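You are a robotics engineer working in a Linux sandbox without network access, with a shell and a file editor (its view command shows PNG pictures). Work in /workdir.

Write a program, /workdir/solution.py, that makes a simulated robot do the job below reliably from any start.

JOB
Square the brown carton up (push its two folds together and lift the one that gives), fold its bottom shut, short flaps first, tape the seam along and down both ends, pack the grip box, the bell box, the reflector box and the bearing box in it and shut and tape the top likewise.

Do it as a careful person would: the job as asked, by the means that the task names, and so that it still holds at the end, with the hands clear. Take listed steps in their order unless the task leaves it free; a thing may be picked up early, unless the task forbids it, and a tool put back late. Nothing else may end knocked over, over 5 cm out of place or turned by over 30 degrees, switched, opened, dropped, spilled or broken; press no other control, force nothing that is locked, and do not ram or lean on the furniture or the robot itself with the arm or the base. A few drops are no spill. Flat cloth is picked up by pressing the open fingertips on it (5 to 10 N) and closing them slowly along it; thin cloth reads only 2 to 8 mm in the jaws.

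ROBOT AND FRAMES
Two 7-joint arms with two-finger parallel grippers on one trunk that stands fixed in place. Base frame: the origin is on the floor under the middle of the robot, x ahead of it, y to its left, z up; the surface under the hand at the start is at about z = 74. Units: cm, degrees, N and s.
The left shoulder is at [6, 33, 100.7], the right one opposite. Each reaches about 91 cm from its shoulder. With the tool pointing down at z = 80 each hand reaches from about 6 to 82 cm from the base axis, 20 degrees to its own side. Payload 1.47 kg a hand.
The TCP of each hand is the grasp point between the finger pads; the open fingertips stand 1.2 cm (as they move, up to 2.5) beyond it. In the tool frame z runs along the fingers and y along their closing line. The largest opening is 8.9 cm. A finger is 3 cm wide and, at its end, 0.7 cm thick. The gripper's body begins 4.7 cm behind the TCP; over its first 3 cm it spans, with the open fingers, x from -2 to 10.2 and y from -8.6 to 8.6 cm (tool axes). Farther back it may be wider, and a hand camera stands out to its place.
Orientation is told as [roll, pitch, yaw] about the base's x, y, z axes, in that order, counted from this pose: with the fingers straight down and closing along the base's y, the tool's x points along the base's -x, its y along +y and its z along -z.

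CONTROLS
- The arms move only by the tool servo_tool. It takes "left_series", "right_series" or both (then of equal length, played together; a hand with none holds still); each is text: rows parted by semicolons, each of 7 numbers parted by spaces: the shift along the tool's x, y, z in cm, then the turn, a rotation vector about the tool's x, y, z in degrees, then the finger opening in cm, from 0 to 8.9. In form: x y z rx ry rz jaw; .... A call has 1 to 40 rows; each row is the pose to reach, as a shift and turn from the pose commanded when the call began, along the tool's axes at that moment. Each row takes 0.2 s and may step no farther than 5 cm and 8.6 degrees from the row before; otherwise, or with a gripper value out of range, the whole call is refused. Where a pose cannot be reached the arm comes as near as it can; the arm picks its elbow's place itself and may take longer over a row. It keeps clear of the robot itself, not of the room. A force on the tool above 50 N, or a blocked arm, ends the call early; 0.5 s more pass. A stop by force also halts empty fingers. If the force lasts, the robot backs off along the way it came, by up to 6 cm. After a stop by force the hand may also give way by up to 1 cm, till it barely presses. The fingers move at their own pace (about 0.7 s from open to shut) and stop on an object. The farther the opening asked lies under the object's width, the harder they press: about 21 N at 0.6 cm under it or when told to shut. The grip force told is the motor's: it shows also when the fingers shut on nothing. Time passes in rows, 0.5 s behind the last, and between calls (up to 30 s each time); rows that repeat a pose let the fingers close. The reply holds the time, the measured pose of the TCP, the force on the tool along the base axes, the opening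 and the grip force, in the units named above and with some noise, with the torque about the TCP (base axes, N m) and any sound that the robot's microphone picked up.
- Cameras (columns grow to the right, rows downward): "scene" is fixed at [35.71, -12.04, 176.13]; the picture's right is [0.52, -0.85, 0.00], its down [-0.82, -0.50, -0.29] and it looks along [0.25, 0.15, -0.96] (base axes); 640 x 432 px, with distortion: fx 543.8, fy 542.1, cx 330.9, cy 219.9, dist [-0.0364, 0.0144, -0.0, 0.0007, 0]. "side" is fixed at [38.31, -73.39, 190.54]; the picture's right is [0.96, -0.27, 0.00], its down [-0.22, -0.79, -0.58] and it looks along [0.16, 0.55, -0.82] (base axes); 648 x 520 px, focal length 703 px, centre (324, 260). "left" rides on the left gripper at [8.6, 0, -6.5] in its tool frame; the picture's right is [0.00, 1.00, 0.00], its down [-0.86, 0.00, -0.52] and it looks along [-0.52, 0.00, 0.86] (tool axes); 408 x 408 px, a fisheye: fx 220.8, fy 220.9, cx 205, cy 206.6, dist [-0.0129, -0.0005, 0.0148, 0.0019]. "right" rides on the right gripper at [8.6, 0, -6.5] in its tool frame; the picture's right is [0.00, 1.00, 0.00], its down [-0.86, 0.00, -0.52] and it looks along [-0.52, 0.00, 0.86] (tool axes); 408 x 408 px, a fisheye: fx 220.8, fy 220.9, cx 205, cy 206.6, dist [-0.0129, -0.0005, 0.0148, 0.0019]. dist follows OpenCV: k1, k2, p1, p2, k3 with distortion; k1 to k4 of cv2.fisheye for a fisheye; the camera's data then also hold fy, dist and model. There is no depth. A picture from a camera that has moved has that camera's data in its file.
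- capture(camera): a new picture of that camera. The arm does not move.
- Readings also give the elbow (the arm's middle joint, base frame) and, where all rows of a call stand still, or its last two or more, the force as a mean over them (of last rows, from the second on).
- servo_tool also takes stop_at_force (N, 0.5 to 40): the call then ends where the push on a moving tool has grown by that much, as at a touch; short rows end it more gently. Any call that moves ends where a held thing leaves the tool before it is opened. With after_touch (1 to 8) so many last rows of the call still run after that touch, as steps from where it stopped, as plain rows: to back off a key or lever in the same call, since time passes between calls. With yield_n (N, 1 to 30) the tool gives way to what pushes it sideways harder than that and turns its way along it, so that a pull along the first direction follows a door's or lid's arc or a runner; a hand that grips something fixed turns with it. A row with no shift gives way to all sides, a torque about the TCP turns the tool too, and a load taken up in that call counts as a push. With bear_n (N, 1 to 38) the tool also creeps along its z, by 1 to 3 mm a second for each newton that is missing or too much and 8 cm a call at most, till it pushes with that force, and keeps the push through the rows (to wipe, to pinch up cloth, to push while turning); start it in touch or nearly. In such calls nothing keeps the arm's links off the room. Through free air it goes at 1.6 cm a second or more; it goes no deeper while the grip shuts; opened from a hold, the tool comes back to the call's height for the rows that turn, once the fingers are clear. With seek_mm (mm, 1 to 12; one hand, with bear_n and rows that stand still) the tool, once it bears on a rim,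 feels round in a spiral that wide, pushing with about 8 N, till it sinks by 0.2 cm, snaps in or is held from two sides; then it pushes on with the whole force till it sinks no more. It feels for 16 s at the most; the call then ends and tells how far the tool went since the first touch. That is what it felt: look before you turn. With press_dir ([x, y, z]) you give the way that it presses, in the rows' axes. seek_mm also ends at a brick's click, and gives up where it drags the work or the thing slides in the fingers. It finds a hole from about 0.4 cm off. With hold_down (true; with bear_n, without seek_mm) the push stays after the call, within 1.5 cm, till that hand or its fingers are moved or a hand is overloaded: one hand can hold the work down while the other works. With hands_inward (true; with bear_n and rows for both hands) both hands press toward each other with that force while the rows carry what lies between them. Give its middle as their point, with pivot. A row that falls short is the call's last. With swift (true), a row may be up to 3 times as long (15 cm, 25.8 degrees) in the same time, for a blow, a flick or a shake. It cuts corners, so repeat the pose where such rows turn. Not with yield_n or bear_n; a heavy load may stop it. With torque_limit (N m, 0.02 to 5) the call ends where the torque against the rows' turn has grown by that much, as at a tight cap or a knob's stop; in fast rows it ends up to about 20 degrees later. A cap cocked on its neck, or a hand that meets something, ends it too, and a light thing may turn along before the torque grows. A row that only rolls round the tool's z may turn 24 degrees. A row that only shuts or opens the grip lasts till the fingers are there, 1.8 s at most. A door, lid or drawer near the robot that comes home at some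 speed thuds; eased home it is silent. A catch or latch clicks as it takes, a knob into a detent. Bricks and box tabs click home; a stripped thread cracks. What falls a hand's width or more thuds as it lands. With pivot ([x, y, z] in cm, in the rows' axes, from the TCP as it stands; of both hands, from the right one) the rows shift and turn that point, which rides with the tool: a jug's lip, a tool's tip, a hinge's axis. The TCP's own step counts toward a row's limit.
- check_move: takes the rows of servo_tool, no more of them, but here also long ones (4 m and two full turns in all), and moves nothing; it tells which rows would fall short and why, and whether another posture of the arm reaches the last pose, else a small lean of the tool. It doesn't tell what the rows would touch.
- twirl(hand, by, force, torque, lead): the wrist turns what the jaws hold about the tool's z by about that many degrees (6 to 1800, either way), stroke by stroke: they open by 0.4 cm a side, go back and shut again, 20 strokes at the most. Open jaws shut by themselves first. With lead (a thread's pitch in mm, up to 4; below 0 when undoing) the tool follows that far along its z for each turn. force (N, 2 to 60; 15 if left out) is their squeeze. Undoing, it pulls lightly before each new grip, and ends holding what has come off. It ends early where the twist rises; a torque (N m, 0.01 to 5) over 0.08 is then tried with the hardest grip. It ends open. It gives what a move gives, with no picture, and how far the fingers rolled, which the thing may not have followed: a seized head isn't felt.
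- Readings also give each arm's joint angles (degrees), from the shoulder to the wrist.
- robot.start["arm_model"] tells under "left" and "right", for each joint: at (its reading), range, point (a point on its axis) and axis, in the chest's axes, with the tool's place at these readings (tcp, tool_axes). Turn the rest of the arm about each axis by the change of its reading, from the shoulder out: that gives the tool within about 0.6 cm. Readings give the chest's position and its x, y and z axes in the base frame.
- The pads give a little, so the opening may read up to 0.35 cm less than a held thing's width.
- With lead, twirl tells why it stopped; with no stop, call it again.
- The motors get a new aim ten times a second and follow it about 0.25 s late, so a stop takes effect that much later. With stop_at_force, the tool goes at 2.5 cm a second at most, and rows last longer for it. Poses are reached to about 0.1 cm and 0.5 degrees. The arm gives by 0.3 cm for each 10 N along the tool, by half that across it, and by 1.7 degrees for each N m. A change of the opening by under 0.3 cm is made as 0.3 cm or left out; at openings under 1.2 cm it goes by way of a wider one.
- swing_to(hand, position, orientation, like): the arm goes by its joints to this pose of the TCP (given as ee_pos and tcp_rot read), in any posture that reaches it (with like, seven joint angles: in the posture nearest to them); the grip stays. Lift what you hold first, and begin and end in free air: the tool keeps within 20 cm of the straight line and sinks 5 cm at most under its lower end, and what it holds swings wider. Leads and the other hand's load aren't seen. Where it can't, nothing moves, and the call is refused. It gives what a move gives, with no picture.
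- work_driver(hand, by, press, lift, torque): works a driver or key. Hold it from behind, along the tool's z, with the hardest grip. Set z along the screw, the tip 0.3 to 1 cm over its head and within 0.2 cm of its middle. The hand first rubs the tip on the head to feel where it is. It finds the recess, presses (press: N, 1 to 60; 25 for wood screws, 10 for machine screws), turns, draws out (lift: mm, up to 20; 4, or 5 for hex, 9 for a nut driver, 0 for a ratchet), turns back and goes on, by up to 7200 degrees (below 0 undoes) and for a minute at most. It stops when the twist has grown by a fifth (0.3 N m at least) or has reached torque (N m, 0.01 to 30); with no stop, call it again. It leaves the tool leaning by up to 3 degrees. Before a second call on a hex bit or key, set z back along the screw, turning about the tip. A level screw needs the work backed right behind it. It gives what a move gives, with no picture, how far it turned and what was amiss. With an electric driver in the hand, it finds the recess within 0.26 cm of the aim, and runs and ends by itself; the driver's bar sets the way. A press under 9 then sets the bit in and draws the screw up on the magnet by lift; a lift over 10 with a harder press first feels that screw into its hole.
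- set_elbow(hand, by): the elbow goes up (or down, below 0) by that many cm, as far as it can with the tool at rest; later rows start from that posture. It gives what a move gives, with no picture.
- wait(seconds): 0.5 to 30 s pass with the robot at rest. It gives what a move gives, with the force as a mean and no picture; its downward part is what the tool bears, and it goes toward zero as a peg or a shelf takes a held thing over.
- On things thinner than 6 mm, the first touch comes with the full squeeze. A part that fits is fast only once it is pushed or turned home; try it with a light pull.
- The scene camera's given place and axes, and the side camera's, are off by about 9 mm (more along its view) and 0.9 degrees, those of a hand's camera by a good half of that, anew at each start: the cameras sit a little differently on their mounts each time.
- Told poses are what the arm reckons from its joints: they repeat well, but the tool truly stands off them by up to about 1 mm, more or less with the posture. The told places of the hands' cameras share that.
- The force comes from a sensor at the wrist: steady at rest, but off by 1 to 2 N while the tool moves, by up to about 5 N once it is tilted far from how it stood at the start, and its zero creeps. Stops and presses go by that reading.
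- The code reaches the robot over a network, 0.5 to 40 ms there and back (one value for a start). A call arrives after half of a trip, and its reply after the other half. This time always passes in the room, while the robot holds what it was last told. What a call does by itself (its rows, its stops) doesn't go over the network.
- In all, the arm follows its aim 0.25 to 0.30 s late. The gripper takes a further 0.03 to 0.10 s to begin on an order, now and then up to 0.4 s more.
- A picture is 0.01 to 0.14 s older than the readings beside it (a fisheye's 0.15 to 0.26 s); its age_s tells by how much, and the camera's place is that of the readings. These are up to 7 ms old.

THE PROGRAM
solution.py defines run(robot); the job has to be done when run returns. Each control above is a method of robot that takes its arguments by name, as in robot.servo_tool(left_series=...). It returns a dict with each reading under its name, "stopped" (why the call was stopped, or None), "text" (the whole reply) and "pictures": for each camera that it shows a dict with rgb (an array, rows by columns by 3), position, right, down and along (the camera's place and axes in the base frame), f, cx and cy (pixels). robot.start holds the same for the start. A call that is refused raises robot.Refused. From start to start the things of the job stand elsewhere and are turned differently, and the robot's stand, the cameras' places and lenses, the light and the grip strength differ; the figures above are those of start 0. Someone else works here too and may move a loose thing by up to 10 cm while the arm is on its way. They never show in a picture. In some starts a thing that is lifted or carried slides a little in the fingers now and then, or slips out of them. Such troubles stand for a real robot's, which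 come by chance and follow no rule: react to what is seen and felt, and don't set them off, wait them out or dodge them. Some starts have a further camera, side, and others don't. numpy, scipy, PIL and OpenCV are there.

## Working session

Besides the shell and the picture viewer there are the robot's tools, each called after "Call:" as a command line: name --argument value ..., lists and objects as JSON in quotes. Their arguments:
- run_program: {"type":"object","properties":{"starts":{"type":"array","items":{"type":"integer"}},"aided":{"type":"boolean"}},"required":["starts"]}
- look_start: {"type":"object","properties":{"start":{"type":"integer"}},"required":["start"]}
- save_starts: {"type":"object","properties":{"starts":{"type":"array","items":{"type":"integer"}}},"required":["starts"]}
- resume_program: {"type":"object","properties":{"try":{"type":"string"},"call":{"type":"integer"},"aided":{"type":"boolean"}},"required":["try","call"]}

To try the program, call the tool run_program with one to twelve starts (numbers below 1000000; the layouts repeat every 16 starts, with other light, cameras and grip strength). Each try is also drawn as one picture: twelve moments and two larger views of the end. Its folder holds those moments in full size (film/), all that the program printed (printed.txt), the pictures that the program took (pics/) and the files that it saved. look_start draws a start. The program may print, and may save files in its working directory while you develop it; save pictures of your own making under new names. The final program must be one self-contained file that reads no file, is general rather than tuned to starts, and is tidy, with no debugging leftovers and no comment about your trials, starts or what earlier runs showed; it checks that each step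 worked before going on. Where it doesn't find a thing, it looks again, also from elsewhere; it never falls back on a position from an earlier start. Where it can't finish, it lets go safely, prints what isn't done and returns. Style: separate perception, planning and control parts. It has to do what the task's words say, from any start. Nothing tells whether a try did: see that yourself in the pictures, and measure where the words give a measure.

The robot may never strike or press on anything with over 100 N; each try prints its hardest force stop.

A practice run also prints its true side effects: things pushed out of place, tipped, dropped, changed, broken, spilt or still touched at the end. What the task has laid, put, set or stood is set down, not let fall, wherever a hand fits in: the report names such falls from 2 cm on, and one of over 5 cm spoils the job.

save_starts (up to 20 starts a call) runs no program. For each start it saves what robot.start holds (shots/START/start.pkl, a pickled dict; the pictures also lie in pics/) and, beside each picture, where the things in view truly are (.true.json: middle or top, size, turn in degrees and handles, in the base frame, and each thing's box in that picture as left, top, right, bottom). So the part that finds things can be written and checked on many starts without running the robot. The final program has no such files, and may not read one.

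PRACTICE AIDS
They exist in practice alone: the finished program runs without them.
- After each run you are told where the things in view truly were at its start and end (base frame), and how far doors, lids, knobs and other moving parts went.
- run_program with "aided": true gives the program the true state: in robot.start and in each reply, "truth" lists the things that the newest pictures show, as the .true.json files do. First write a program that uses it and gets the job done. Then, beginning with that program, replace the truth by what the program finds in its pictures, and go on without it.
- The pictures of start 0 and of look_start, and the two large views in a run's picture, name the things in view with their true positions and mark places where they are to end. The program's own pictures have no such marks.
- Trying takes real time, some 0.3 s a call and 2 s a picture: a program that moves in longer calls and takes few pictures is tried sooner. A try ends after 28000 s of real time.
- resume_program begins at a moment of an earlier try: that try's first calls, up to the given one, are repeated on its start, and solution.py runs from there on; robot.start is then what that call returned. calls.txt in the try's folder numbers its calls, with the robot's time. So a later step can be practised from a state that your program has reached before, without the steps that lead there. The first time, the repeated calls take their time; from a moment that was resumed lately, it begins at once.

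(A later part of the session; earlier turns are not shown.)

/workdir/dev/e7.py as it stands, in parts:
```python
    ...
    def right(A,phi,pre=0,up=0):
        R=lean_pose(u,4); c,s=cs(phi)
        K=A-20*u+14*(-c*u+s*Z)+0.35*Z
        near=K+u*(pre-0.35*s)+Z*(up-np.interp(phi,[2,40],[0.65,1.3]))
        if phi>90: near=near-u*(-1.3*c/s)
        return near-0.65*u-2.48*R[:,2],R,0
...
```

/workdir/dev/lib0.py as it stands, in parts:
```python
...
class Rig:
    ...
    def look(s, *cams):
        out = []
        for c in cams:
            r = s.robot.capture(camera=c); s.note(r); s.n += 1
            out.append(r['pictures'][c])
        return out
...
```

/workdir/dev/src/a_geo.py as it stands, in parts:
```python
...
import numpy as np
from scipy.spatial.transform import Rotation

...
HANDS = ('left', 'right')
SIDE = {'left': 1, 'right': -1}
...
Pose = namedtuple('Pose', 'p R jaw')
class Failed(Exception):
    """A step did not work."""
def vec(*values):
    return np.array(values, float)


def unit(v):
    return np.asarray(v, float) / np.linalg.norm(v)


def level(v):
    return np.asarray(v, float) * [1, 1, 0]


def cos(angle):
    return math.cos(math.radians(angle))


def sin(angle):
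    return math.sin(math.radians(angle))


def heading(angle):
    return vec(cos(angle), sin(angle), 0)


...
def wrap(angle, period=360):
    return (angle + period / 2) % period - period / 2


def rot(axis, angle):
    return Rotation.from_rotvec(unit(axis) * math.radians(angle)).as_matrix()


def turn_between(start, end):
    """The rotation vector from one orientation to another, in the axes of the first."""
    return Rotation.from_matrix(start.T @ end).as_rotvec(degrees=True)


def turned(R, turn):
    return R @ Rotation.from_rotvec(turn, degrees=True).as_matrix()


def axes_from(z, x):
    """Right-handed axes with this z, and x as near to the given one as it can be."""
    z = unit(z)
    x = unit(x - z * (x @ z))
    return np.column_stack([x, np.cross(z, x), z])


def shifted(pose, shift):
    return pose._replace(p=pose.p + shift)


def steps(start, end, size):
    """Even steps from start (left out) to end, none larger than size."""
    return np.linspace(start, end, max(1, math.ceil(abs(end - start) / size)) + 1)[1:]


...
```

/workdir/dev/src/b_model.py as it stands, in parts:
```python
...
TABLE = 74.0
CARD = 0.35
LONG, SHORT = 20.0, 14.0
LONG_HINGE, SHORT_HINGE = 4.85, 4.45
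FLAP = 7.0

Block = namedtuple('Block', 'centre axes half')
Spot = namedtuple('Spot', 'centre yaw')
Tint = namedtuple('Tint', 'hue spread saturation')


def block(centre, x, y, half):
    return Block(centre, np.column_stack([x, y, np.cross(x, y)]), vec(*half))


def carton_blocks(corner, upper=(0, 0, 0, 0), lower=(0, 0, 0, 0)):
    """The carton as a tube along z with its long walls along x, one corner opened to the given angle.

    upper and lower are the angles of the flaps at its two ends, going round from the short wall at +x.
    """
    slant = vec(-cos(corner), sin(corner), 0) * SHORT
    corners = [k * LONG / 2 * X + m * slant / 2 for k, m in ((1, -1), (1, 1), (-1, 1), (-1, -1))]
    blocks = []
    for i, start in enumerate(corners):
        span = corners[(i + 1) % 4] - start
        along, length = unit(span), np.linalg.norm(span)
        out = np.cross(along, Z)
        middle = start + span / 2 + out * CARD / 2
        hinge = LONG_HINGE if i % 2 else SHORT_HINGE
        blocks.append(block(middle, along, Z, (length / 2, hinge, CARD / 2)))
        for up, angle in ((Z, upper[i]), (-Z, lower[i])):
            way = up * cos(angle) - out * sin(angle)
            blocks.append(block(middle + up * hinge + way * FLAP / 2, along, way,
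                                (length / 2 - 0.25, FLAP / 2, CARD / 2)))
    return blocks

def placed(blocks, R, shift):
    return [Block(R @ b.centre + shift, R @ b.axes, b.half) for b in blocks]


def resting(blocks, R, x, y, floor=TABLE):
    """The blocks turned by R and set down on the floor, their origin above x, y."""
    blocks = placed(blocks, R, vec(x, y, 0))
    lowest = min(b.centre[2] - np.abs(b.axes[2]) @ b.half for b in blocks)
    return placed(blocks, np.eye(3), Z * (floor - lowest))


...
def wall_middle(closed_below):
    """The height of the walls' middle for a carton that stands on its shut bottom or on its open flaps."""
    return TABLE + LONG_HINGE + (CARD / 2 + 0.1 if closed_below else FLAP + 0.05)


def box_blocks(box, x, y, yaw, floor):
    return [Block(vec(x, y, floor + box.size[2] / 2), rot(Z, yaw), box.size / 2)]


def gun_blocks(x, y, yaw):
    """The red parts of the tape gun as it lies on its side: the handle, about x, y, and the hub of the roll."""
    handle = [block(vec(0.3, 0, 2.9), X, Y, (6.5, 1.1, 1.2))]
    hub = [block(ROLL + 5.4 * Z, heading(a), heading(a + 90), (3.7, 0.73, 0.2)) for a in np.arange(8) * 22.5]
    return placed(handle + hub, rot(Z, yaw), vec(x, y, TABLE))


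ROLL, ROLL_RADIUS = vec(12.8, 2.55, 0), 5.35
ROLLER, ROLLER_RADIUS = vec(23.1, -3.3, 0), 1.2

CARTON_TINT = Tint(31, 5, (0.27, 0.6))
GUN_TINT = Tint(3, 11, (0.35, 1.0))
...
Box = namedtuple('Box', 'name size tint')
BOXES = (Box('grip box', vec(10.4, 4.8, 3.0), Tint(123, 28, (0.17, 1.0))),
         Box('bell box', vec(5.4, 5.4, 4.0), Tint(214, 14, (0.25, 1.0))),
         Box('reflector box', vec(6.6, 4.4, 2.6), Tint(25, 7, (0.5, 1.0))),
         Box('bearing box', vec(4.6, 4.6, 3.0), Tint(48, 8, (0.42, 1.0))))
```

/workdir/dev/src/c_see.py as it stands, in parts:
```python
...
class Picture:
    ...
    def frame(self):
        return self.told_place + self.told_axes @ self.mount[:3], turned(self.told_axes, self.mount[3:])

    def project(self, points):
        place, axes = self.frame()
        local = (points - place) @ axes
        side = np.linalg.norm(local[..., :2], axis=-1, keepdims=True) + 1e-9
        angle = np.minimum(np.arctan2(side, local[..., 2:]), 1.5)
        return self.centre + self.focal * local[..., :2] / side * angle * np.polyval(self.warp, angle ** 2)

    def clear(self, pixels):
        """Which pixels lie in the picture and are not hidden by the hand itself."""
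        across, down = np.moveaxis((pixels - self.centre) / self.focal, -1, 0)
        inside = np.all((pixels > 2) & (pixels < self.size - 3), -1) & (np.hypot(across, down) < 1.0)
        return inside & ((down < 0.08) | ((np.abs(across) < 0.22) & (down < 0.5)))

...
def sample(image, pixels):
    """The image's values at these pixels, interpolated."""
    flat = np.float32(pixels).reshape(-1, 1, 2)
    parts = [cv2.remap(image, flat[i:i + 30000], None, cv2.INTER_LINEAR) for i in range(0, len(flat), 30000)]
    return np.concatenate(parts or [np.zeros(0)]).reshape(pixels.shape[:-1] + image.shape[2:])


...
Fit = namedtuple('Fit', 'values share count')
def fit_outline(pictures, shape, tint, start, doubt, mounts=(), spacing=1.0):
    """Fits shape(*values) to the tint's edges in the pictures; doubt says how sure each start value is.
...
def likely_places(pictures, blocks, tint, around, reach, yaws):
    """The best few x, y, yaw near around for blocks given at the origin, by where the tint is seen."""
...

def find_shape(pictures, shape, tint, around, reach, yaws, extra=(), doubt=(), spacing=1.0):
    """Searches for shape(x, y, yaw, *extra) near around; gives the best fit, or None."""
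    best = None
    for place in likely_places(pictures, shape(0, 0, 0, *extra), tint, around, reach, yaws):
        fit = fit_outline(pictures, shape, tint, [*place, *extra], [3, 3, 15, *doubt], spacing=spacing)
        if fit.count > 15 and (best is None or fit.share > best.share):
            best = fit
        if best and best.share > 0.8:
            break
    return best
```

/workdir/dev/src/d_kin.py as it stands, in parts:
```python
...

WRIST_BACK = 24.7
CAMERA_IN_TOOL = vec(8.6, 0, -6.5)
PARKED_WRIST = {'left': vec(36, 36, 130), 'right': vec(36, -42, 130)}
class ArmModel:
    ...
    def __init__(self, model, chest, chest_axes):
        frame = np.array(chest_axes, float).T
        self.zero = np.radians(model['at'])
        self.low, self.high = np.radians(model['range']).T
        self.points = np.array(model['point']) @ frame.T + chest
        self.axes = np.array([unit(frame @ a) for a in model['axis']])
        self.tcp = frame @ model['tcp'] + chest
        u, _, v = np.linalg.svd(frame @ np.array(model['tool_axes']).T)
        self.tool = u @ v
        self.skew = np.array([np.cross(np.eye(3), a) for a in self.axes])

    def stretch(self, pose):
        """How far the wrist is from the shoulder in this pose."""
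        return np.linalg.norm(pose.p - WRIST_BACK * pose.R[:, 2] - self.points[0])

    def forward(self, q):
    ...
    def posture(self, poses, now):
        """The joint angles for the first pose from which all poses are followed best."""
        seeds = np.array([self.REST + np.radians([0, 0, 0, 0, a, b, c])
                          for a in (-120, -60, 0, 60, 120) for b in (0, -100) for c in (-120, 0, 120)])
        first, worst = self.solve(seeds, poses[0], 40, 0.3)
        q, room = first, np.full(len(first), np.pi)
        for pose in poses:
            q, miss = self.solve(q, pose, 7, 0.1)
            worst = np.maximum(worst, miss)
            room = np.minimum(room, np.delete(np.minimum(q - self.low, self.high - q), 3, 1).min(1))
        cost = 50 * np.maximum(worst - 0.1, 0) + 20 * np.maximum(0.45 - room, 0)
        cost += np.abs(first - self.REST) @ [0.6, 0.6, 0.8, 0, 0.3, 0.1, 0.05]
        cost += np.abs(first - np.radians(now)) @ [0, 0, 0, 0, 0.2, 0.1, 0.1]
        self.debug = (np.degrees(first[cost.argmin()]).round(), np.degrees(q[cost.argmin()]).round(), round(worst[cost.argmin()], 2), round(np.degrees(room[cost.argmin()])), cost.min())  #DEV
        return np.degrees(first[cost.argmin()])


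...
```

```bash
cd /workdir/dev/src; python - <<'E'
s=open('b_model.py').read()
s=s.replace("block(vec(0.3, 0, 2.9), X, Y, (6.5, 1.1, 1.2))","block(vec(0.6, 0, 2.9), X, Y, (6.5, 1.1, 1.2))")
s=s.replace('''def resting(blocks, R, x, y, floor=TABLE):
    """The blocks turned by R and set down on the floor, their origin above x, y."""
    blocks = placed(blocks, R, vec(x, y, 0))
    lowest = min(b.centre[2] - np.abs(b.axes[2]) @ b.half for b in blocks)
    return placed(blocks, np.eye(3), Z * (floor - lowest))
''','''def rest_height(blocks, R):
    """How high the blocks' origin is when they rest on the table, turned by R."""
    return TABLE - min(R[2] @ b.centre - np.abs(R[2] @ b.axes) @ b.half for b in blocks)


def resting(blocks, R, x, y):
    return placed(blocks, R, vec(x, y, rest_height(blocks, R)))


def rectangle(length, width, z=TABLE):
    """Points round a rectangle about the origin."""
    ks = np.linspace(-0.5, 0.5, 9)
    return np.array([(length * i, width * j, z) for i in ks for j in ks if 0.5 in (abs(i), abs(j))])
''')
s=s.replace('''Spot = namedtuple('Spot', 'centre yaw')
Tint = namedtuple('Tint', 'hue spread saturation')
''','''Tint = namedtuple('Tint', 'hue spread saturation')


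class Spot(namedtuple('Spot', 'x y yaw')):
    """Where a thing lies on the table; its own frame has its origin on the floor under it."""

    @property
    def centre(self):
        return vec(self.x, self.y, 0)

    def point(self, local):
        return self.centre + local @ rot(Z, self.yaw).T

    def pose(self, local):
        return Pose(self.point(local.p), rot(Z, self.yaw) @ local.R, local.jaw)

    def facing(self, yaw, period=180):
        """The same spot of a symmetric thing, with the yaw that is nearest to the given one."""
        return self._replace(yaw=yaw + wrap(self.yaw - yaw, period))

    def toward(self, other, share):
        return Spot(*(np.add(self, share * np.subtract(other, self))))

    def apart(self, other):
        """How far points 10 cm from the middle of a thing move from this spot to the other."""
        return np.linalg.norm(self.centre - other.centre) + 10 * abs(math.radians(self.yaw - other.yaw))
''')
s=s.replace('''    hub = [block(ROLL + 5.4 * Z, heading(a), heading(a + 90), (3.7, 0.73, 0.2)) for a in np.arange(8) * 22.5]
''','''    hub = [block(HUB - 0.2 * Z, heading(a), heading(a + 90), (HUB_RADIUS, HUB_RADIUS / 5, 0.2))
           for a in np.arange(8) * 22.5]
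''')
s=s.replace('''ROLL, ROLL_RADIUS = vec(12.8, 2.55, 0), 5.35
ROLLER, ROLLER_RADIUS = vec(23.1, -3.3, 0), 1.2
''','''HUB, HUB_RADIUS, ROLL_RADIUS = vec(13.0, 2.6, 5.5), 3.7, 5.35
ROLLER, ROLLER_RADIUS = vec(23.1, -3.3, 2.9), 1.2
HANDLE_WIDTH, GUN_HEIGHT = 2.2, 5.8
GUN_DISCS = [(x, 0, 1.4) for x in range(-5, 8, 2)] + [(*HUB[:2], ROLL_RADIUS), (7.5, 3, 1.8), (20, -1.2, 2),
                                                      (*ROLLER[:2], 1.5)]
''')
open('b_model.py','w').write(s)

s=open('c_see.py').read()
s=s.replace('''    def clear(self, pixels):''','''    def rays(self, pixels):
        """The directions in which these pixels look."""
        flat = (pixels - self.centre) / self.focal
        radius = np.linalg.norm(flat, axis=1, keepdims=True) + 1e-9
        angles = np.linspace(0, 1.5, 60)
        angle = np.interp(radius, angles * np.polyval(self.warp, angles ** 2), angles)
        return np.hstack([flat / radius * np.sin(angle), np.cos(angle)]) @ self.frame()[1].T

    def clear(self, pixels):''')
i=s.index('def find_shape')
s=s[:i]+'''def find_shape(pictures, shape, tint, near, reach, turn, extra=(), doubt=(), spacing=1.0):
    """The best fit of shape(x, y, yaw, *extra) within a reach and a turn of the spot near."""
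    yaws = near.yaw + np.arange(-turn, turn + 1, 6)
    best = Fit(None, 0, 0)
    for place in likely_places(pictures, shape(0, 0, 0, *extra), tint, near, reach, yaws) + [near]:
        fit = fit_outline(pictures, shape, tint, [*place, *extra], [3, 3, 15, *doubt], spacing=spacing)
        if fit.count > 15 and fit.share > best.share:
            best = fit
        if best.share > 0.85:
            break
    return best


def hub_fit(picture, origin, axes):
    """How a held gun lies off the place where it is thought to be, by the outline of its red hub.

    Gives the shift of its origin and its pitch between the jaws, both in its own axes.
    """
    mask = cv2.morphologyEx(picture.mask(GUN_TINT).astype(np.uint8), cv2.MORPH_OPEN, np.ones((5, 5)))
    contours = cv2.findContours(mask, cv2.RETR_EXTERNAL, cv2.CHAIN_APPROX_NONE)[0]
    blob = max(contours, key=cv2.contourArea, default=None)
    if blob is None or cv2.contourArea(blob) < 6000:
        raise Failed('the tape gun is not seen in the hand')
    pixels = blob[:, 0].astype(float)
    pixels = pixels[(pixels[:, 1] > 2) & (np.linalg.norm((pixels - picture.centre) / picture.focal, axis=1) < 1.02)]
    eye, rays = (picture.frame()[0] - origin) @ axes, picture.rays(pixels) @ axes

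    def misses(values):
        R = rot(Y, values[3])
        start, ways = (eye - values[:3]) @ R - HUB, rays @ R
        return np.linalg.norm(start - ways * (start[2] / ways[:, 2:]), axis=1) - HUB_RADIUS

    return least_squares(misses, np.zeros(4), loss='soft_l1', f_scale=0.03, x_scale=[1, 1, 1, 8]).x


# ======================================================================================
# Perception: what stands on the table
# ======================================================================================

class Bench:
    """A map of the table: its front edge, and for each kind of obstacle its height and the distance to it."""

    CELL, CORNER, SIZE = 0.5, vec(20, -90), (190, 310)

    def __init__(self, pictures, carton):
        """The flat carton, which lies at this spot in the pictures, is left out."""
        self.ground = np.dstack([np.moveaxis(np.indices(self.SIZE), 0, -1) * self.CELL + self.CORNER,
                                 np.full(self.SIZE, TABLE)])
        rgb, nearest = np.ones(self.SIZE + (3,), np.float32), np.full(self.SIZE, np.inf)
        for picture in pictures:
            pixels = picture.project(self.ground)
            distance = np.linalg.norm(self.ground - picture.frame()[0], axis=-1)
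            better = picture.clear(pixels) & (distance < nearest)
            rgb[better], nearest[better] = sample(picture.rgb, pixels)[better], distance[better]
        _, saturation, value = np.moveaxis(cv2.cvtColor(rgb, cv2.COLOR_RGB2HSV), -1, 0)
        bare = np.isfinite(nearest) & (saturation < 0.2) & (value > 0.65) & (value < 1.5)
        rows = cv2.erode(bare.astype(np.uint8), np.ones((5, 1))).argmax(0) - 2
        self.edge = self.CORNER[0] + self.CELL * np.median(rows[np.abs(self.ground[0, :, 1] - carton.y) < 35])
        local = (self.ground - carton.centre) @ rot(Z, carton.yaw)
        rest = (np.isfinite(nearest) & (self.ground[..., 0] > self.edge + 1.5)
                & np.any(np.abs(local[..., :2]) > [FOLD + 1.5, LONG_HINGE + FLAP + 1.5], -1))
        self.layers = {}
        self._lay('tray', 1.5, rest & (value < 0.55), 2)
        self._lay('board', 30, self._hulls(rest & (value > 1.5) & (saturation < 0.25)
                                           & (self.ground[..., 0] > self.edge + 28)), 1)
        self.coloured = rest & (saturation > 0.3) & (value >= 0.55)
        self.rgb = rgb  #DEV

    def _hulls(self, mask):
        filled = np.zeros(self.SIZE, np.uint8)
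        for blob in cv2.findContours(mask.astype(np.uint8), cv2.RETR_EXTERNAL, cv2.CHAIN_APPROX_SIMPLE)[0]:
            if cv2.boundingRect(blob)[2] * self.CELL > 16:
                cv2.fillConvexPoly(filled, cv2.convexHull(blob), 1)
        return filled

    def _lay(self, name, height, mask, least):
        mask = cv2.morphologyEx(mask.astype(np.uint8), cv2.MORPH_OPEN, np.ones((least, least)))
        distance = cv2.distanceTransform(1 - mask, cv2.DIST_L2, cv2.DIST_MASK_PRECISE)
        self.layers[name] = height, np.minimum(distance * self.CELL, 99)

    def note(self, name, height, spot, discs):
        """Enters a known thing, as discs in its own frame."""
        mask = np.zeros(self.SIZE, bool)
        for x, y, radius in discs:
            mask |= np.linalg.norm(self.ground - spot.point(vec(x, y, TABLE)), axis=-1) < radius
        self._lay(name, height, mask, 1)
        self.coloured &= self.layers[name][1] > 3.5
        self._lay('other things', 7, self.coloured, 5)

    def forget(self, name):
        self.layers.pop(name, None)

    def clearance(self, points, spots, ignore=()):
        """For each spot, how near the points of its frame come to an obstacle; 5 cm at the most."""
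        turn = np.exp(1j * np.radians(spots[:, 2:]))
        least = np.full(len(spots), 5.0)
        for name, (height, distance) in self.layers.items():
            near = points[points[:, 2] < TABLE + height + 5]
            if len(near) and name not in ignore:
                places = ((spots[:, :2] - self.CORNER) @ [1, 1j])[:, None] + turn * (near[:, :2] @ [1, 1j])
                i, j = (np.clip(part / self.CELL + 0.5, 0, size - 1).astype(int)
                        for part, size in zip((places.real, places.imag), self.SIZE))
                above = np.maximum(near[:, 2] - TABLE - height, 0)
                least = np.minimum(least, np.hypot(distance[i, j], above).min(1))
        return least
'''
open('c_see.py','w').write(s)
s=open('a_geo.py').read()
s=s.replace("from scipy.spatial","from scipy.optimize import least_squares\nfrom scipy.spatial")
open('a_geo.py','w').write(s)
s=open('b_model.py').read()
s=s.replace("FLAP = 7.0\n","FLAP = 7.0\nFOLD = (LONG + SHORT) / 2\n")
open('b_model.py','w').write(s)

s=open('d_kin.py').read()
s=s.replace('''    def stretch(self, pose):
        """How far the wrist is from the shoulder in this pose."""
        return np.linalg.norm(pose.p - WRIST_BACK * pose.R[:, 2] - self.points[0])
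''','''    def spare(self, places, pointing):
        """How much reach is left, outward or inward, with the TCP at these places and the tool pointing so."""
        span = places - WRIST_BACK * pointing - self.shoulder
        length, along = np.linalg.norm(span, axis=-1), (span * pointing).sum(-1)
        stretch = np.hypot(np.sqrt(np.abs(length ** 2 - along ** 2)) - WRIST_ASIDE, along)
        return np.minimum(ARM_LENGTH - stretch, length - 24)

    def within_reach(self, pose):
        """The pose, drawn toward the shoulder as far as it has to be."""
        for _ in range(40):
            if self.spare(pose.p, pose.R[:, 2]) < 1:
                pose = shifted(pose, unit(level(self.shoulder + 25 * X - pose.p)))
        return pose
''')
s=s.replace("WRIST_BACK = 24.7\n","ARM_LENGTH, WRIST_BACK, WRIST_ASIDE = 63.8, 24.7, 7.6\n")
s=s.replace("        self.axes = np.array([unit","        self.shoulder = self.points[0]\n        self.axes = np.array([unit")
s=s.replace('''"""The joint angles for the first pose from which all poses are followed best."""''','''"""The joint angles for the first pose from which all poses are followed best, and by what they are missed."""''')
s=s.replace("        return np.degrees(first[cost.argmin()])\n","        return np.degrees(first[cost.argmin()]), worst[cost.argmin()]\n")
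open('d_kin.py','w').write(s)
E
cat > e_plan.py <<'E'


# ======================================================================================
# Planning: the hands' paths for each step
# ======================================================================================
# A plan maps the names of its stages to the poses of each hand in that stage. It is drawn up in the frame
# of the thing that is worked on. A carton's x runs along its long walls, to the end that the left hand takes.

def finger_length(jaw):
    """How far the fingertips stand beyond the TCP."""
    return math.sqrt(5.5 ** 2 - (jaw / 2 - 0.85) ** 2) - 2.95


def hand_points(jaw):
    """Points on the outside of a hand, in its tool frame."""
    tip, half = finger_length(jaw), jaw / 2
    link = [np.interp(jaw, (0, 5, 8.9), values) for values in ((5.1, 7.2, 8.4), (-3.7, -5.1, -6.8))]
    side = [(x, half + y, tip + z) for x in (-1.5, 1.5) for y, z in ((0.7, 0), (1.3, -1.2), (1.3, -4.3))]
    side += [(-0.8, *link), (0.8, *link), (-2, 4.7, -4.7), (3.3, 4.7, -4.7), (-3.2, 4.5, -12), (3.7, 4.5, -12),
             (-5.6, 1.6, -8), (-5.6, 1.6, -12), (9.3, 1.3, -6.5), (11, 1.3, -8.3), (-3, 3, -18), (3, 3, -18),
             (-4, 4, -25), (4, 4, -25)]
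    return np.vstack([side, np.multiply(side, [1, -1, 1])])


def touching(point, normal, R, jaw=0.0):
    """The pose in which the fingertips, centred over point, just touch the plane with that normal."""
    stand_off = 1.5 * abs(R[:, 0] @ normal) + (jaw / 2 + 0.65) * abs(R[:, 1] @ normal)
    return Pose(point + stand_off * normal - finger_length(jaw) * R[:, 2], R, jaw)


def leaning(toward, lean, camera):
    """Tool axes with the fingers down, the wrist leaning toward one side and the camera on another."""
    return axes_from(-Z * cos(lean) - toward * sin(lean), camera)


def both(pose_of, values):
    """A stage with pose_of(hand, *value) for each hand and value."""
    return {hand: [pose_of(hand, *value) for value in values] for hand in HANDS}


def plan_at(spot, plan):
    return {name: {hand: [spot.pose(pose) for pose in poses] for hand, poses in stage.items()}
            for name, stage in plan.items()}


def paths_of(plan):
    paths = {}
    for stage in plan.values():
        for hand, poses in stage.items():
            paths.setdefault(hand, []).extend(poses)
    return paths


def slide_plan(start, goal, shoulders, leans):
    """Two fingertips press on the flat carton and slide it from one spot to another (in the base frame)."""
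    def pose(hand, share, up):
        toward = unit(level(shoulders[hand] - start.centre))
        R = leaning(toward, leans[hand], Z - toward)
        return touching(start.toward(goal, share).point(vec(9 * SIDE[hand], 0, TABLE + 2 * CARD + up)), Z, R)

    return {'over': both(pose, [(0, 9)]), 'near': both(pose, [(0, 1.5)]), 'press': both(pose, [(0, -0.5)]),
            'slide': both(pose, [(k, 0) for k in np.linspace(0, 1, 13)]), 'away': both(pose, [(1, 9)])}


def stop_pose(fold, corner, push=0.0):
    """The left fingers as a stop at the carton's low fold; they lean away as the wall rises."""
    lean = np.interp(corner, (30, 95), (4, 45))
    R = leaning(X, lean, -Y)
    edge = vec(fold + CARD * sin(min(corner, 90)) - push, 0, TABLE + 0.12 + 1.3 * sin(lean))
    return Pose(edge + 0.65 * (X * cos(lean) - Z * sin(lean)) - finger_length(0) * R[:, 2], R, 0.0)


def high_fold(fold, corner):
    return vec(fold - LONG - SHORT * cos(corner) - CARD * sin(corner), 0, TABLE + CARD + SHORT * sin(corner))


def lift_pose(fold, corner, push=0.0):
    """The right fingers against the fold that rises."""
    R = leaning(-X, 4, -Y)
    edge = high_fold(fold, corner) + X * (push + 1.3 * min(cos(corner), 0)) - Z * np.interp(corner, (2, 40), (0.65, 1.3))
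    return Pose(edge - 0.65 * X - finger_length(0) * R[:, 2], R, 0.0)


def cradle_pose(fold, corner, down=0.0, inward=0.0):
    """The right fingers astride the fold that rises, so that they can take it on past square."""
    jaw, lean = 5.0, np.interp(corner, (100, 150), (25, 8))
    R = leaning(-X, lean, -Y)
    over = jaw / cos(lean) if corner < 90 - lean else jaw * (cos(lean) + sin(lean) * cos(corner) / sin(corner))
    tip = high_fold(fold, corner) + X * (max(over, 3.0) + inward) + Z * (CARD - down)
    return Pose(tip - jaw / 2 * (X * cos(lean) + Z * sin(lean)) - finger_length(jaw) * R[:, 2], R, jaw)


OPENING_SHIFT = 11.0


def opening_plan():
    """Pushes the flat carton's folds together and lifts the right one, while both move to the right."""
    def pose(hand, corner, push, up=0.0):
        fold = FOLD - OPENING_SHIFT * (1 - cos(min(corner, 90)))
        return shifted((stop_pose if hand == 'left' else lift_pose)(fold, corner, push), up * Z)

    def arc(corners):
        return both(pose, [(c, np.interp(c, (8, 15, 25, 70), (1.8, 0.6, 0.2, 0))) for c in corners])

    back = [lift_pose(FOLD - OPENING_SHIFT, corner) for corner in steps(100, 30, 7)]
    return {'over': both(pose, [(2, -1.3, 11)]), 'near': both(pose, [(2, -1.3, 2)]), 'down': both(pose, [(2, -1.3)]),
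            'push': arc([2]), 'give': arc(steps(2, 20, 0.75)), 'raise': arc(steps(20, 100, 4)),
            'ease': {'right': back},
            'away': {'left': [shifted(pose('left', 100, -2), 10 * Z)], 'right': [shifted(back[-1], 9 * Z - 2 * X)]}}


def overbend_plan(fold, corner):
    """Bends the half open carton well past square, so that it springs back to square."""
    def pose(hand, angle):
        down = np.interp(angle, (50, 95, 110, 135), (0, 0.5, 0.5, 0.3))
        return stop_pose(fold, angle) if hand == 'left' else cradle_pose(fold, angle, down)

    def beside(gap, up):
        return {'left': [shifted(stop_pose(fold, corner, -gap), up * Z)],
                'right': [cradle_pose(fold, corner, -up, -gap)]}

    last = cradle_pose(fold, 88, -0.2)
    return {'over': beside(1.5, 10), 'near': beside(1.5, 3), 'down': beside(1, 0),
            'raise': both(pose, [(c,) for c in [corner, *steps(corner, 95, 4)]]),
            'leave': {'left': [shifted(pose('left', 95), shift) for shift in (vec(3, 0, 2), vec(9, 0, 16))]},
            'bend': {'right': [pose('right', c) for c in steps(95, 136, 4)]},
            'ease': {'right': [cradle_pose(fold, c, -0.2) for c in steps(132, 88, 4)]},
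            'away': {'right': [shifted(last, 8 * Z - 4 * X)]}}


def tumble_plan(blocks, attitude, out, half, turn, tilt, first, camera):
    """Both hands squeeze two opposite walls and turn the carton a quarter round about the line between them.

    out is the left wall's normal. The hands stand tilt degrees off it, at first toward the direction that
    lies first degrees round from straight up.
    """
    def pose(hand, share, gap, up):
        normal, lean = out * SIDE[hand], rot(out, first + share * turn) @ Z
        R = axes_from(-normal * cos(tilt) - lean * sin(tilt), camera * lean)
        height = rest_height(blocks, rot(out, share * turn) @ attitude) + up
        return Pose(height * Z + normal * (half + gap) - finger_length(5) * R[:, 2] - 1.5 * camera * R[:, 0], R, 5.0)

    return {'over': both(pose, [(0, 3, 10)]), 'near': both(pose, [(0, 2, 0)]),
            'squeeze': both(pose, [(0, -0.6, 0)]),
            'turn': both(pose, [(k, -0.6, 1.0) for k in np.linspace(0, 1, 19)]),
            'lower': both(pose, [(1, -0.6, 0)]), 'loose': both(pose, [(1, 2, 0)]), 'away': both(pose, [(1, 4, 10)])}


def stand_up_plans():
    return [tumble_plan(carton_blocks(90), rot(X, 90), X, LONG / 2 + CARD, turn, tilt, first * turn, camera)
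            for turn in [90] for tilt in (35, 45) for first in (-0.5, -0.3) for camera in (-1, 1)]


def flip_plans(done, turn):
    """A quarter turn for the carton whose shut bottom is up, or has been turned by done degrees from there."""
    return [tumble_plan(carton_blocks(90, (90,) * 4), rot(-Y, done), -Y, SHORT / 2 + CARD, turn, tilt, first * turn,
                        camera) for tilt in (35, 45) for first in (-0.5, -0.65) for camera in (-1, 1)]


def flap_pose(hinge, out, R, angle, radius=4.8, gap=0.0, inside=False):
    """Closed fingertips on a flap that has turned inward by angle about its hinge."""
    normal = (out * cos(angle) + Z * sin(angle)) * (-1 if inside else 1)
    return touching(hinge + (Z * cos(angle) - out * sin(angle)) * radius + normal * (CARD / 2 + gap), normal, R)


def folding_plan(pose, start, end, back):
    """Both hands take their flaps from start to end and let them come back; pose(hand, angle, radius, gap)."""
    ease = both(pose, [(angle,) for angle in steps(end, back, 8)])
    return {'over': both(pose, [(start, 11, 2.5)]), 'near': both(pose, [(start, 4.8, 1.8)]),
            'fold': both(pose, [(angle,) for angle in steps(start - 15, end, 5)]), 'ease': ease,
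            'away': {hand: [shifted(poses[-1], 8 * Z)] for hand, poses in ease.items()}}


def short_flap_plans(middle, flared):
    """Bends the short flaps far in, so that they rest level. With flared long flaps the hands may lean aside."""
    def plan(leans, asides, cameras):
        def pose(hand, angle, *more):
            out = X * SIDE[hand]
            R = rot(X, asides * SIDE[hand]) @ leaning(out, np.interp(angle, (0, 90), leans[hand]), cameras[hand] * out)
            return flap_pose(out * (LONG + CARD) / 2 + Z * (middle + SHORT_HINGE), out, R, angle, *more)
        return folding_plan(pose, 0, 147, 70)

    outward, one_way = dict.fromkeys(HANDS, 1), {'left': -1, 'right': 1}
    even = [plan(dict.fromkeys(HANDS, leans), 0, outward) for leans in ((25, 25), (10, 25))]
    aside = [plan(dict.fromkeys(HANDS, leans), 20, outward) for leans in ((0, 18), (-10, 14))]
    return even + aside if flared else even + [plan({'left': (40, 40), 'right': (-10, 0)}, 0, one_way)]


def long_hinge(hand, middle):
    out = -Y * SIDE[hand]
    return out * (SHORT + CARD) / 2 + Z * (middle + LONG_HINGE), out


def long_flap_plans(middle, start):
    def plan(toward):
        def pose(hand, *more):
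            hinge, out = long_hinge(hand, middle)
            return flap_pose(hinge, out, axes_from(-Z - 0.9 * out - toward[hand] * X, -X), *more)
        return folding_plan(pose, start, 95, 35)

    return [plan({'left': left, 'right': right}) for left, right in ((0, 0), (0.45, 0), (0.3, 0.3))]


def flare_plans(middle):
    """Bends the long flaps outward, which gives a hand room inside the carton."""
    def plan(toward):
        def pose(hand, angle, radius=5.5, gap=0.0):
            hinge, out = long_hinge(hand, middle)
            return flap_pose(hinge, out, axes_from(-Z - 0.5 * out - toward[hand] * X, -X), angle, radius, gap, True)
        ease = both(pose, [(angle,) for angle in steps(-105, -35, 8)])
        return {'over': both(pose, [(0, 11, 1.2)]), 'near': both(pose, [(0, 5.5, 1.0)]),
                'fold': both(pose, [(angle,) for angle in steps(5, -105, 5)]), 'ease': ease,
                'away': {hand: [shifted(poses[-1], 8 * Z)] for hand, poses in ease.items()}}

    return [plan({'left': left, 'right': right}) for left, right in ((0, 0), (0.4, 0), (0.3, 0.3))]


def pinch_pose(middle, up=0.0, jaw=0.0):
    """The right hand's grip on the upright long flap on its side."""
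    return Pose(vec(0, (SHORT + CARD) / 2, middle + LONG_HINGE + FLAP - 1.4 + up), axes_from(-Z, -X), jaw)


def pinch_plan(middle, way):
    """Takes the standing carton by a flap along these spots (in the base frame)."""
    return {'over': {'right': [way[0].pose(pinch_pose(middle, 7, 4.5))]},
            'down': {'right': [way[0].pose(pinch_pose(middle, 0, 4.5))]},
            'slide': {'right': [spot.pose(pinch_pose(middle)) for spot in way]},
            'away': {'right': [way[-1].pose(pinch_pose(middle, up, 4.5)) for up in (0, 7)]}}


def hold_plans(top, along, bearings):
    """The left hand's open fingertips press both long flaps flat; its wrist leans toward one of the bearings."""
    def plan(toward):
        R = leaning(toward, 48, -toward)
        over, near, press = (touching(vec(along, 0, top + up), Z, R, 6.0) for up in (11, 5.5, -1.7))
        return {'over': {'left': [over]}, 'near': {'left': [near]}, 'press': {'left': [press]},
                'away': {'left': [shifted(near, toward * 4), shifted(over, toward * 10)]}}

    return [plan(heading(angle)) for angle in bearings]


def first_hold_plans(top):
    return hold_plans(top, 4.5, (-25, 0))


def second_hold_plans(top):
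    return hold_plans(top, -3.0, (-65, -45, -85))


# The right hand takes the gun by the front of its handle and at a slant, which gives the pads most leverage.
GRASP = Pose(vec(4.6, 0, 3.1), axes_from(-Z, X) @ rot(Y, 25), 0.0)
GUN_POINTS = np.array([(x + r * cos(a), y + r * sin(a), z) for x, y, r in ((*HUB[:2], ROLL_RADIUS), (*ROLLER[:2], 1.2))
                       for a in range(0, 360, 45) for z in (0, GUN_HEIGHT)])
FIRST_PITCH = 72


def holding(axes, point, place):
    """The hand's pose when the gun has these axes and this point of it is at that place."""
    return Pose(place + axes @ (GRASP.p - point), axes @ GRASP.R, 0.0)


def rolling_axes(pitch):
    """The gun's axes as it is drawn along x, its handle leading and pitch degrees up."""
    return axes_from(Y, -X * cos(pitch) - Z * sin(pitch))


def gun_plans():
    """Takes the gun and tips it up about the rim of its roller; held flat, it would twist out of the pads."""
    def plan(swivel, share):
        turn = turn_between(np.eye(3), rot(Z, 180 + swivel) @ rolling_axes(35))
        foot, tipping = level(ROLLER), []
        for k in np.linspace(0, share, 17):
            axes = turned(np.eye(3), k * turn)
            rise = ROLLER_RADIUS * math.hypot(*axes[2, :2]) - 0.2 * (k > 0)
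            tipping.append(holding(axes, foot, foot + Z * (TABLE + rise)))
        grasp = tipping[0]._replace(jaw=5.0)
        return {'over': {'right': [shifted(grasp, -16 * grasp.R[:, 2])]},
                'near': {'right': [shifted(grasp, -5 * grasp.R[:, 2])]}, 'down': {'right': [grasp]},
                'tip': {'right': tipping}, 'away': {'right': [shifted(tipping[-1], 9 * Z - 3 * X)]}}

    return [plan(swivel, share) for swivel, share in ((0, 0.75), (-15, 0.72), (15, 0.75), (-30, 0.68), (-45, 0.66),
                                                      (-30, 0.6))]


Station = namedtuple('Station', 'centre normal pitch push')


def tape_track(top, last_pitch):
    """The roller's stations up the far end, along the seam and down the near end, in three stretches.

    It pushes less on the ends, where more would prise the gun out of the jaws.
    """
    def station(along, height, angle, pitch, push):
        normal = vec(sin(angle), 0, cos(angle))
        return Station(vec(along, 0, top - 0.5 + height) + 1.8 * normal, normal, pitch, push)

    end = LONG / 2 - 0.25
    first = [station(-end, height, -90, FIRST_PITCH, 5.2) for height in np.linspace(-5, 0, 7)]
    first += [station(-end, 0, angle, FIRST_PITCH, 5.8) for angle in (-65, -40, -20)]
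    first += [station(along, 0, 0, FIRST_PITCH, 7.5) for along in (-end, -8, -6, -4)]
    seam = [station(along, 0, 0, np.interp(along, (-4, 8), (FIRST_PITCH, last_pitch)), 6.5) for along in range(-2, 9, 2)]
    last = [station(end, 0, angle, last_pitch, 5.2) for angle in (0, 22, 45, 68)]
    last += [station(end, height, 90, last_pitch, 5.2) for height in np.linspace(0, -5, 7)]
    return first, seam, last


def roller_pose(centre, pitch):
    return holding(rolling_axes(pitch), ROLLER, centre)


def tape_plans(top):
    def plan(last_pitch):
        track = sum(tape_track(top, last_pitch), [])
        start, end = track[0].centre - 1.5 * X, track[-1].centre + 1.5 * X
        beside = vec(0, 17, top + 6)
        return {'beside': {'right': [roller_pose(beside, last_pitch), roller_pose(beside, FIRST_PITCH)]},
                'near': {'right': [roller_pose(place, FIRST_PITCH) for place in (vec(start[0], 0, top + 8), start)]},
                'roll': {'right': [roller_pose(station.centre, station.pitch) for station in track]},
                'away': {'right': [roller_pose(place, last_pitch) for place in (end, vec(end[0], 0, top + 4))]
                         + [roller_pose(beside, 50)]}}

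    return {pitch: plan(pitch) for pitch in (28, 34, 40)}


# Each box is set down near the middle, the only place where the hand fits in, and then pushed along to its place.
Slot = namedtuple('Slot', 'set_at push_to across')
SLOTS = {'grip box': Slot(2.0, 7.1, (0, 0.9, -0.9)), 'bearing box': Slot(-2.0, -7.1, (3.8,)),
         'reflector box': Slot(-2.0, -7.1, (-2.5,)), 'bell box': Slot(0.0, 0.0, (0, 2, -2))}
CARTON_FLOOR = TABLE + 2 * CARD
Grip = namedtuple('Grip', 'tilt offset')
GRIPS = [Grip(tilt, offset) for tilt in (0, 8, 16, 24, 32, -8) for offset in (0, 0.9, -0.9)]


def box_pose(box, grip, floor, aside=0.0, jaw=0.0):
    """The hand on a box, in the box's frame: the jaws close along y and the fingers tilt toward x."""
    R = leaning(-X, grip.tilt, X)
    pads = vec(grip.offset, aside, floor + box.size[2] - 0.8)
    return Pose(pads - (finger_length(box.size[1]) - 0.9) * R[:, 2], R, jaw)


def pick_plan(box, grip, floor):
    down = box_pose(box, grip, floor, jaw=box.size[1] + 2.4)
    return {'over': {'left': [shifted(down, -12 * down.R[:, 2])]}, 'near': {'left': [shifted(down, 3.5 * Z)]},
            'down': {'left': [down]}, 'lift': {'left': [shifted(down._replace(jaw=0.0), 6 * Z)]}}


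def put_plan(box, grip, across, side):
    """Sets a box down in the carton and pushes it to its place; side is the way that the box's x points along y."""
    slot, width = SLOTS[box.name], box.size[1]
    way = np.sign(slot.push_to)

    def pose(along, up, jaw):
        return Spot(along, across, 90 * side).pose(box_pose(box, grip, CARTON_FLOOR + up, jaw=jaw))

    behind, home = slot.set_at - way * (width / 2 + 1.9), slot.push_to - way * (width / 2 + 1.1)
    stages = {'above': [pose(slot.set_at, 18.5, 0.0)], 'inside': [pose(slot.set_at, 1.5, 0.0)],
              'set': [pose(slot.set_at, -0.6, 0.0)], 'rise': [pose(slot.set_at, 3.2, width + 0.9)]}
    if way:
        stages.update(behind=[pose(slot.set_at, 3.2, 0.0), pose(behind, 3.2, 0.0)], lower=[pose(behind, 0.2, 0.0)],
                      push=[pose(home, 0.2, 0.0)], back=[pose(behind, 3.2, 0.0)])
    stages['away'] = [pose(0, 17, stages[list(stages)[-1]][-1].jaw)]
    return {name: {'left': poses} for name, poses in stages.items()}


def room_inside(plan, flare):
    """How near the left hand comes to the walls of the open carton and to its flaps, the long ones flared."""
    points = np.vstack([pose.p + hand_points(pose.jaw or 4.8) @ pose.R.T for name in ('set', 'rise')
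                        for pose in plan[name]['left']])
    above = points[:, 2] - wall_middle(True) - LONG_HINGE
    beside = (SHORT / 2 - np.abs(points[:, 1]))
    beside = np.maximum(np.maximum(beside, beside * cos(flare) + above * sin(flare)), above - FLAP * cos(flare))
    return min(beside.min(), np.maximum(LONG / 2 - np.abs(points[:, 0]), above - FLAP).min())


def put_choices(box, flare):
    """The ways to put a box in, each as its grip, its plan and a cost for the lack of room."""
    choices = [(grip, put_plan(box, grip, across, side)) for grip in GRIPS for across in SLOTS[box.name].across
               for side in (1, -1)]
    return [(grip, plan, 4 * math.exp(-room / 0.5) + abs(grip.tilt) / 60 + abs(grip.offset) / 4)
            for grip, plan in choices for room in [room_inside(plan, flare)] if room > 0]


# ======================================================================================
# Planning: where to work, and which way
# ======================================================================================

HERE = Spot(0, 0, 0)


class Planner:
    """Weighs plans by the arms' reach and by how near they come to other things."""

    def __init__(self, models, bench):
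        self.models, self.bench = models, bench

    def crowding(self, points, spots, ignore=()):
        return 20 * np.exp(-self.bench.clearance(points, spots, ignore) / 0.7)

    def overhang(self, points, spots):
        reach = (np.exp(1j * np.radians(spots[:, 2:])) * (points[:, :2] @ [1, 1j])).real.min(1)
        return np.exp(np.minimum(self.bench.edge - spots[:, 0] - reach, 9))

    def cost(self, plan, spots, held=None, ignore=()):
        """The plan's cost at each of the spots; held are points that the hand carries, in its tool frame."""
        spots = np.atleast_2d(np.asarray(spots, float))
        turns = Rotation.from_euler('z', spots[:, 2:], degrees=True).as_matrix()
        total = np.zeros(len(spots))
        for hand in HANDS:
            poses = [pose for stage in plan.values() for pose in stage.get(hand, [])[::-4]]
            if poses:
                places, pointing = (np.einsum('nij,mj->nmi', turns, part)
                                    for part in ([pose.p for pose in poses], [pose.R[:, 2] for pose in poses]))
                spare = self.models[hand].spare(places + level(spots)[:, None], pointing).min(1)
                points = [pose.p + part @ pose.R.T for pose in poses for part in (hand_points(pose.jaw), held)
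                          if part is not None]
                total += 6 * np.exp(-np.maximum(spare, -12) / 1.2) + self.crowding(np.vstack(points), spots, ignore)
        return total

    def least(self, plans, spots, **more):
        """The cost of the best of the plans at each spot; the earlier ones are preferred."""
        return np.min([self.cost(plan, spots, **more) + 0.15 * i for i, plan in enumerate(plans)], 0)

    def choose(self, plans, spot, **more):
        """The best of the plans that the joints can follow, in the base frame."""
        costs = [self.cost(plan, spot, **more)[0] + 0.15 * i for i, plan in enumerate(plans)]
        print('  costs', np.round(costs, 1))  #DEV
        for i in np.argsort(costs):
            plan = plan_at(spot, plans[i])
            if all(self.models[hand].follow(hand, path)[1] < 0.3 for hand, path in paths_of(plan).items()):
                return plan
            print('  no posture for', i)  #DEV
        raise Failed('it is out of reach')

    def _search(self, cost, low, high):
        """The spot of least cost within these bounds, by ever finer grids."""
        best, span = np.add(low, high) / 2, np.subtract(high, low) / 2
        for count in (13, 7):
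            grid = np.stack(np.meshgrid(*[np.linspace(-1, 1, count)] * 3), -1).reshape(-1, 3)
            spots = np.clip(best + grid * span, low, high)
            best, span = spots[cost(spots).argmin()], span * 2 / (count - 1)
        return Spot(*best)

    def opening_spot(self, flat):
        """Where the flat carton is best squared, stood up and has its short flaps folded."""
        fold = FOLD - OPENING_SHIFT
        outline = rectangle(2 * FOLD, 2 * (LONG_HINGE + FLAP))
        opening, overbend, stand_ups = opening_plan(), overbend_plan(fold, 30), stand_up_plans()
        shorts = short_flap_plans(wall_middle(False), False)[:2]

        def cost(spots):
            tube = spots + [(fold - LONG / 2) * heading(yaw) for yaw in spots[:, 2]]
            parts = [self.cost(opening, spots), self.cost(overbend, spots), self.least(stand_ups, tube),
                     self.least(shorts, tube), self.overhang(rectangle(LONG + 2, SHORT + 2), tube),
                     self.crowding(outline, spots),
                     np.max([self.crowding(outline, flat + k * (spots - flat)) for k in (0.25, 0.5, 0.75)], 0) / 4,
                     np.array([flat.apart(Spot(*spot)) for spot in spots]) / 10]
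            self.parts = parts  #DEV
            return sum(parts)

        best = self._search(cost, (self.bench.edge + 7, flat.y - 12, 70), (self.bench.edge + 25, flat.y + 12, 130))
        stay, move = cost(np.array([flat, best]))
        print('opening spot', np.round([flat, best], 1).tolist(), np.round(self.parts, 1).T.tolist())  #DEV
        return flat if stay < move + 1.5 else best

    def work_spot(self, near):
        """Where the carton is best taped, turned over and packed."""
        held = (GUN_POINTS - GRASP.p) @ GRASP.R
        middles = wall_middle(False), wall_middle(True)
        steps_there = [flip_plans(0, 90) + flip_plans(0, -90), flip_plans(90, 90) + flip_plans(-90, -90),
                       flare_plans(middles[1]), short_flap_plans(middles[1], True), long_flap_plans(middles[0], 0),
                       long_flap_plans(middles[1], -60), first_hold_plans(top_of(middles[0])),
                       second_hold_plans(top_of(middles[0]))]
        tapes = [list(tape_plans(top_of(middle)).values()) for middle in middles]
        puts = [put_choices(box, 50) for box in BOXES if box.name in ('grip box', 'bearing box')]

        def cost(spots):
            parts = [self.least(plans, spots) for plans in steps_there]
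            parts += [self.least(plans, spots, held=held, ignore=['gun']) for plans in tapes]
            parts += [np.min([self.cost(plan, spots, ignore=self.bench.layers) + room for _, plan, room in choices], 0)
                      for choices in puts]
            parts += [self.overhang(rectangle(LONG + 3, SHORT + 3), spots), self.crowding(rectangle(LONG + 4, SHORT + 1), spots)]
            self.parts = parts  #DEV
            return sum(parts)

        best = self._search(cost, (self.bench.edge + 9, near.y - 12, 175), (self.bench.edge + 27, near.y + 18, 223))
        cost(np.array([best])); print('work spot', np.round(best, 1), np.round(self.parts, 1).T.tolist())  #DEV
        return best

    def way(self, start, goal):
        """Spots by which the standing carton is slid and turned from start to goal, clear of other things."""
        shares = np.linspace(0, 1, 16)
        ways = [np.array([Spot(*start.toward(goal, k ** late)[:2], start.toward(goal, k).yaw) for k in shares])
                + np.sin(np.pi * shares)[:, None] * [0, aside, 0] for late in (1, 3, 0.4) for aside in (0, -3, 3)]
        outline = rectangle(LONG + 1, SHORT + 1)
        costs = [(self.crowding(outline, way) + self.overhang(outline, way)).sum() + 0.2 * i for i, way in enumerate(ways)]
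        return [Spot(*spot) for spot in ways[np.argmin(costs)]]
E
python - <<'E'
s=open('/workdir/dev/src/b_model.py').read()
s=s.replace('''def box_blocks(''','''def top_of(middle):
    """The height of the shut flaps over walls with this middle."""
    return middle + LONG_HINGE + 0.25


def box_blocks(''')
s=s.replace('''BOXES = (Box('grip box', vec(10.4, 4.8, 3.0), Tint(123, 28, (0.17, 1.0))),
         Box('bell box', vec(5.4, 5.4, 4.0), Tint(214, 14, (0.25, 1.0))),
         Box('reflector box', vec(6.6, 4.4, 2.6), Tint(25, 7, (0.5, 1.0))),
         Box('bearing box', vec(4.6, 4.6, 3.0), Tint(48, 8, (0.42, 1.0))))''','''BOXES = (Box('grip box', vec(10.4, 4.8, 3.0), Tint(123, 28, (0.17, 1.0))),
         Box('bell box', vec(5.4, 5.4, 4.0), Tint(214, 14, (0.25, 1.0))),
         Box('reflector box', vec(6.6, 4.4, 2.6), Tint(25, 7, (0.5, 1.0))),
         Box('bearing box', vec(4.6, 4.6, 3.0), Tint(48, 8, (0.42, 1.0))))
TRAY_FLOOR = TABLE + 0.4''')
open('/workdir/dev/src/b_model.py','w').write(s)
E
```

```text
(no output)
```

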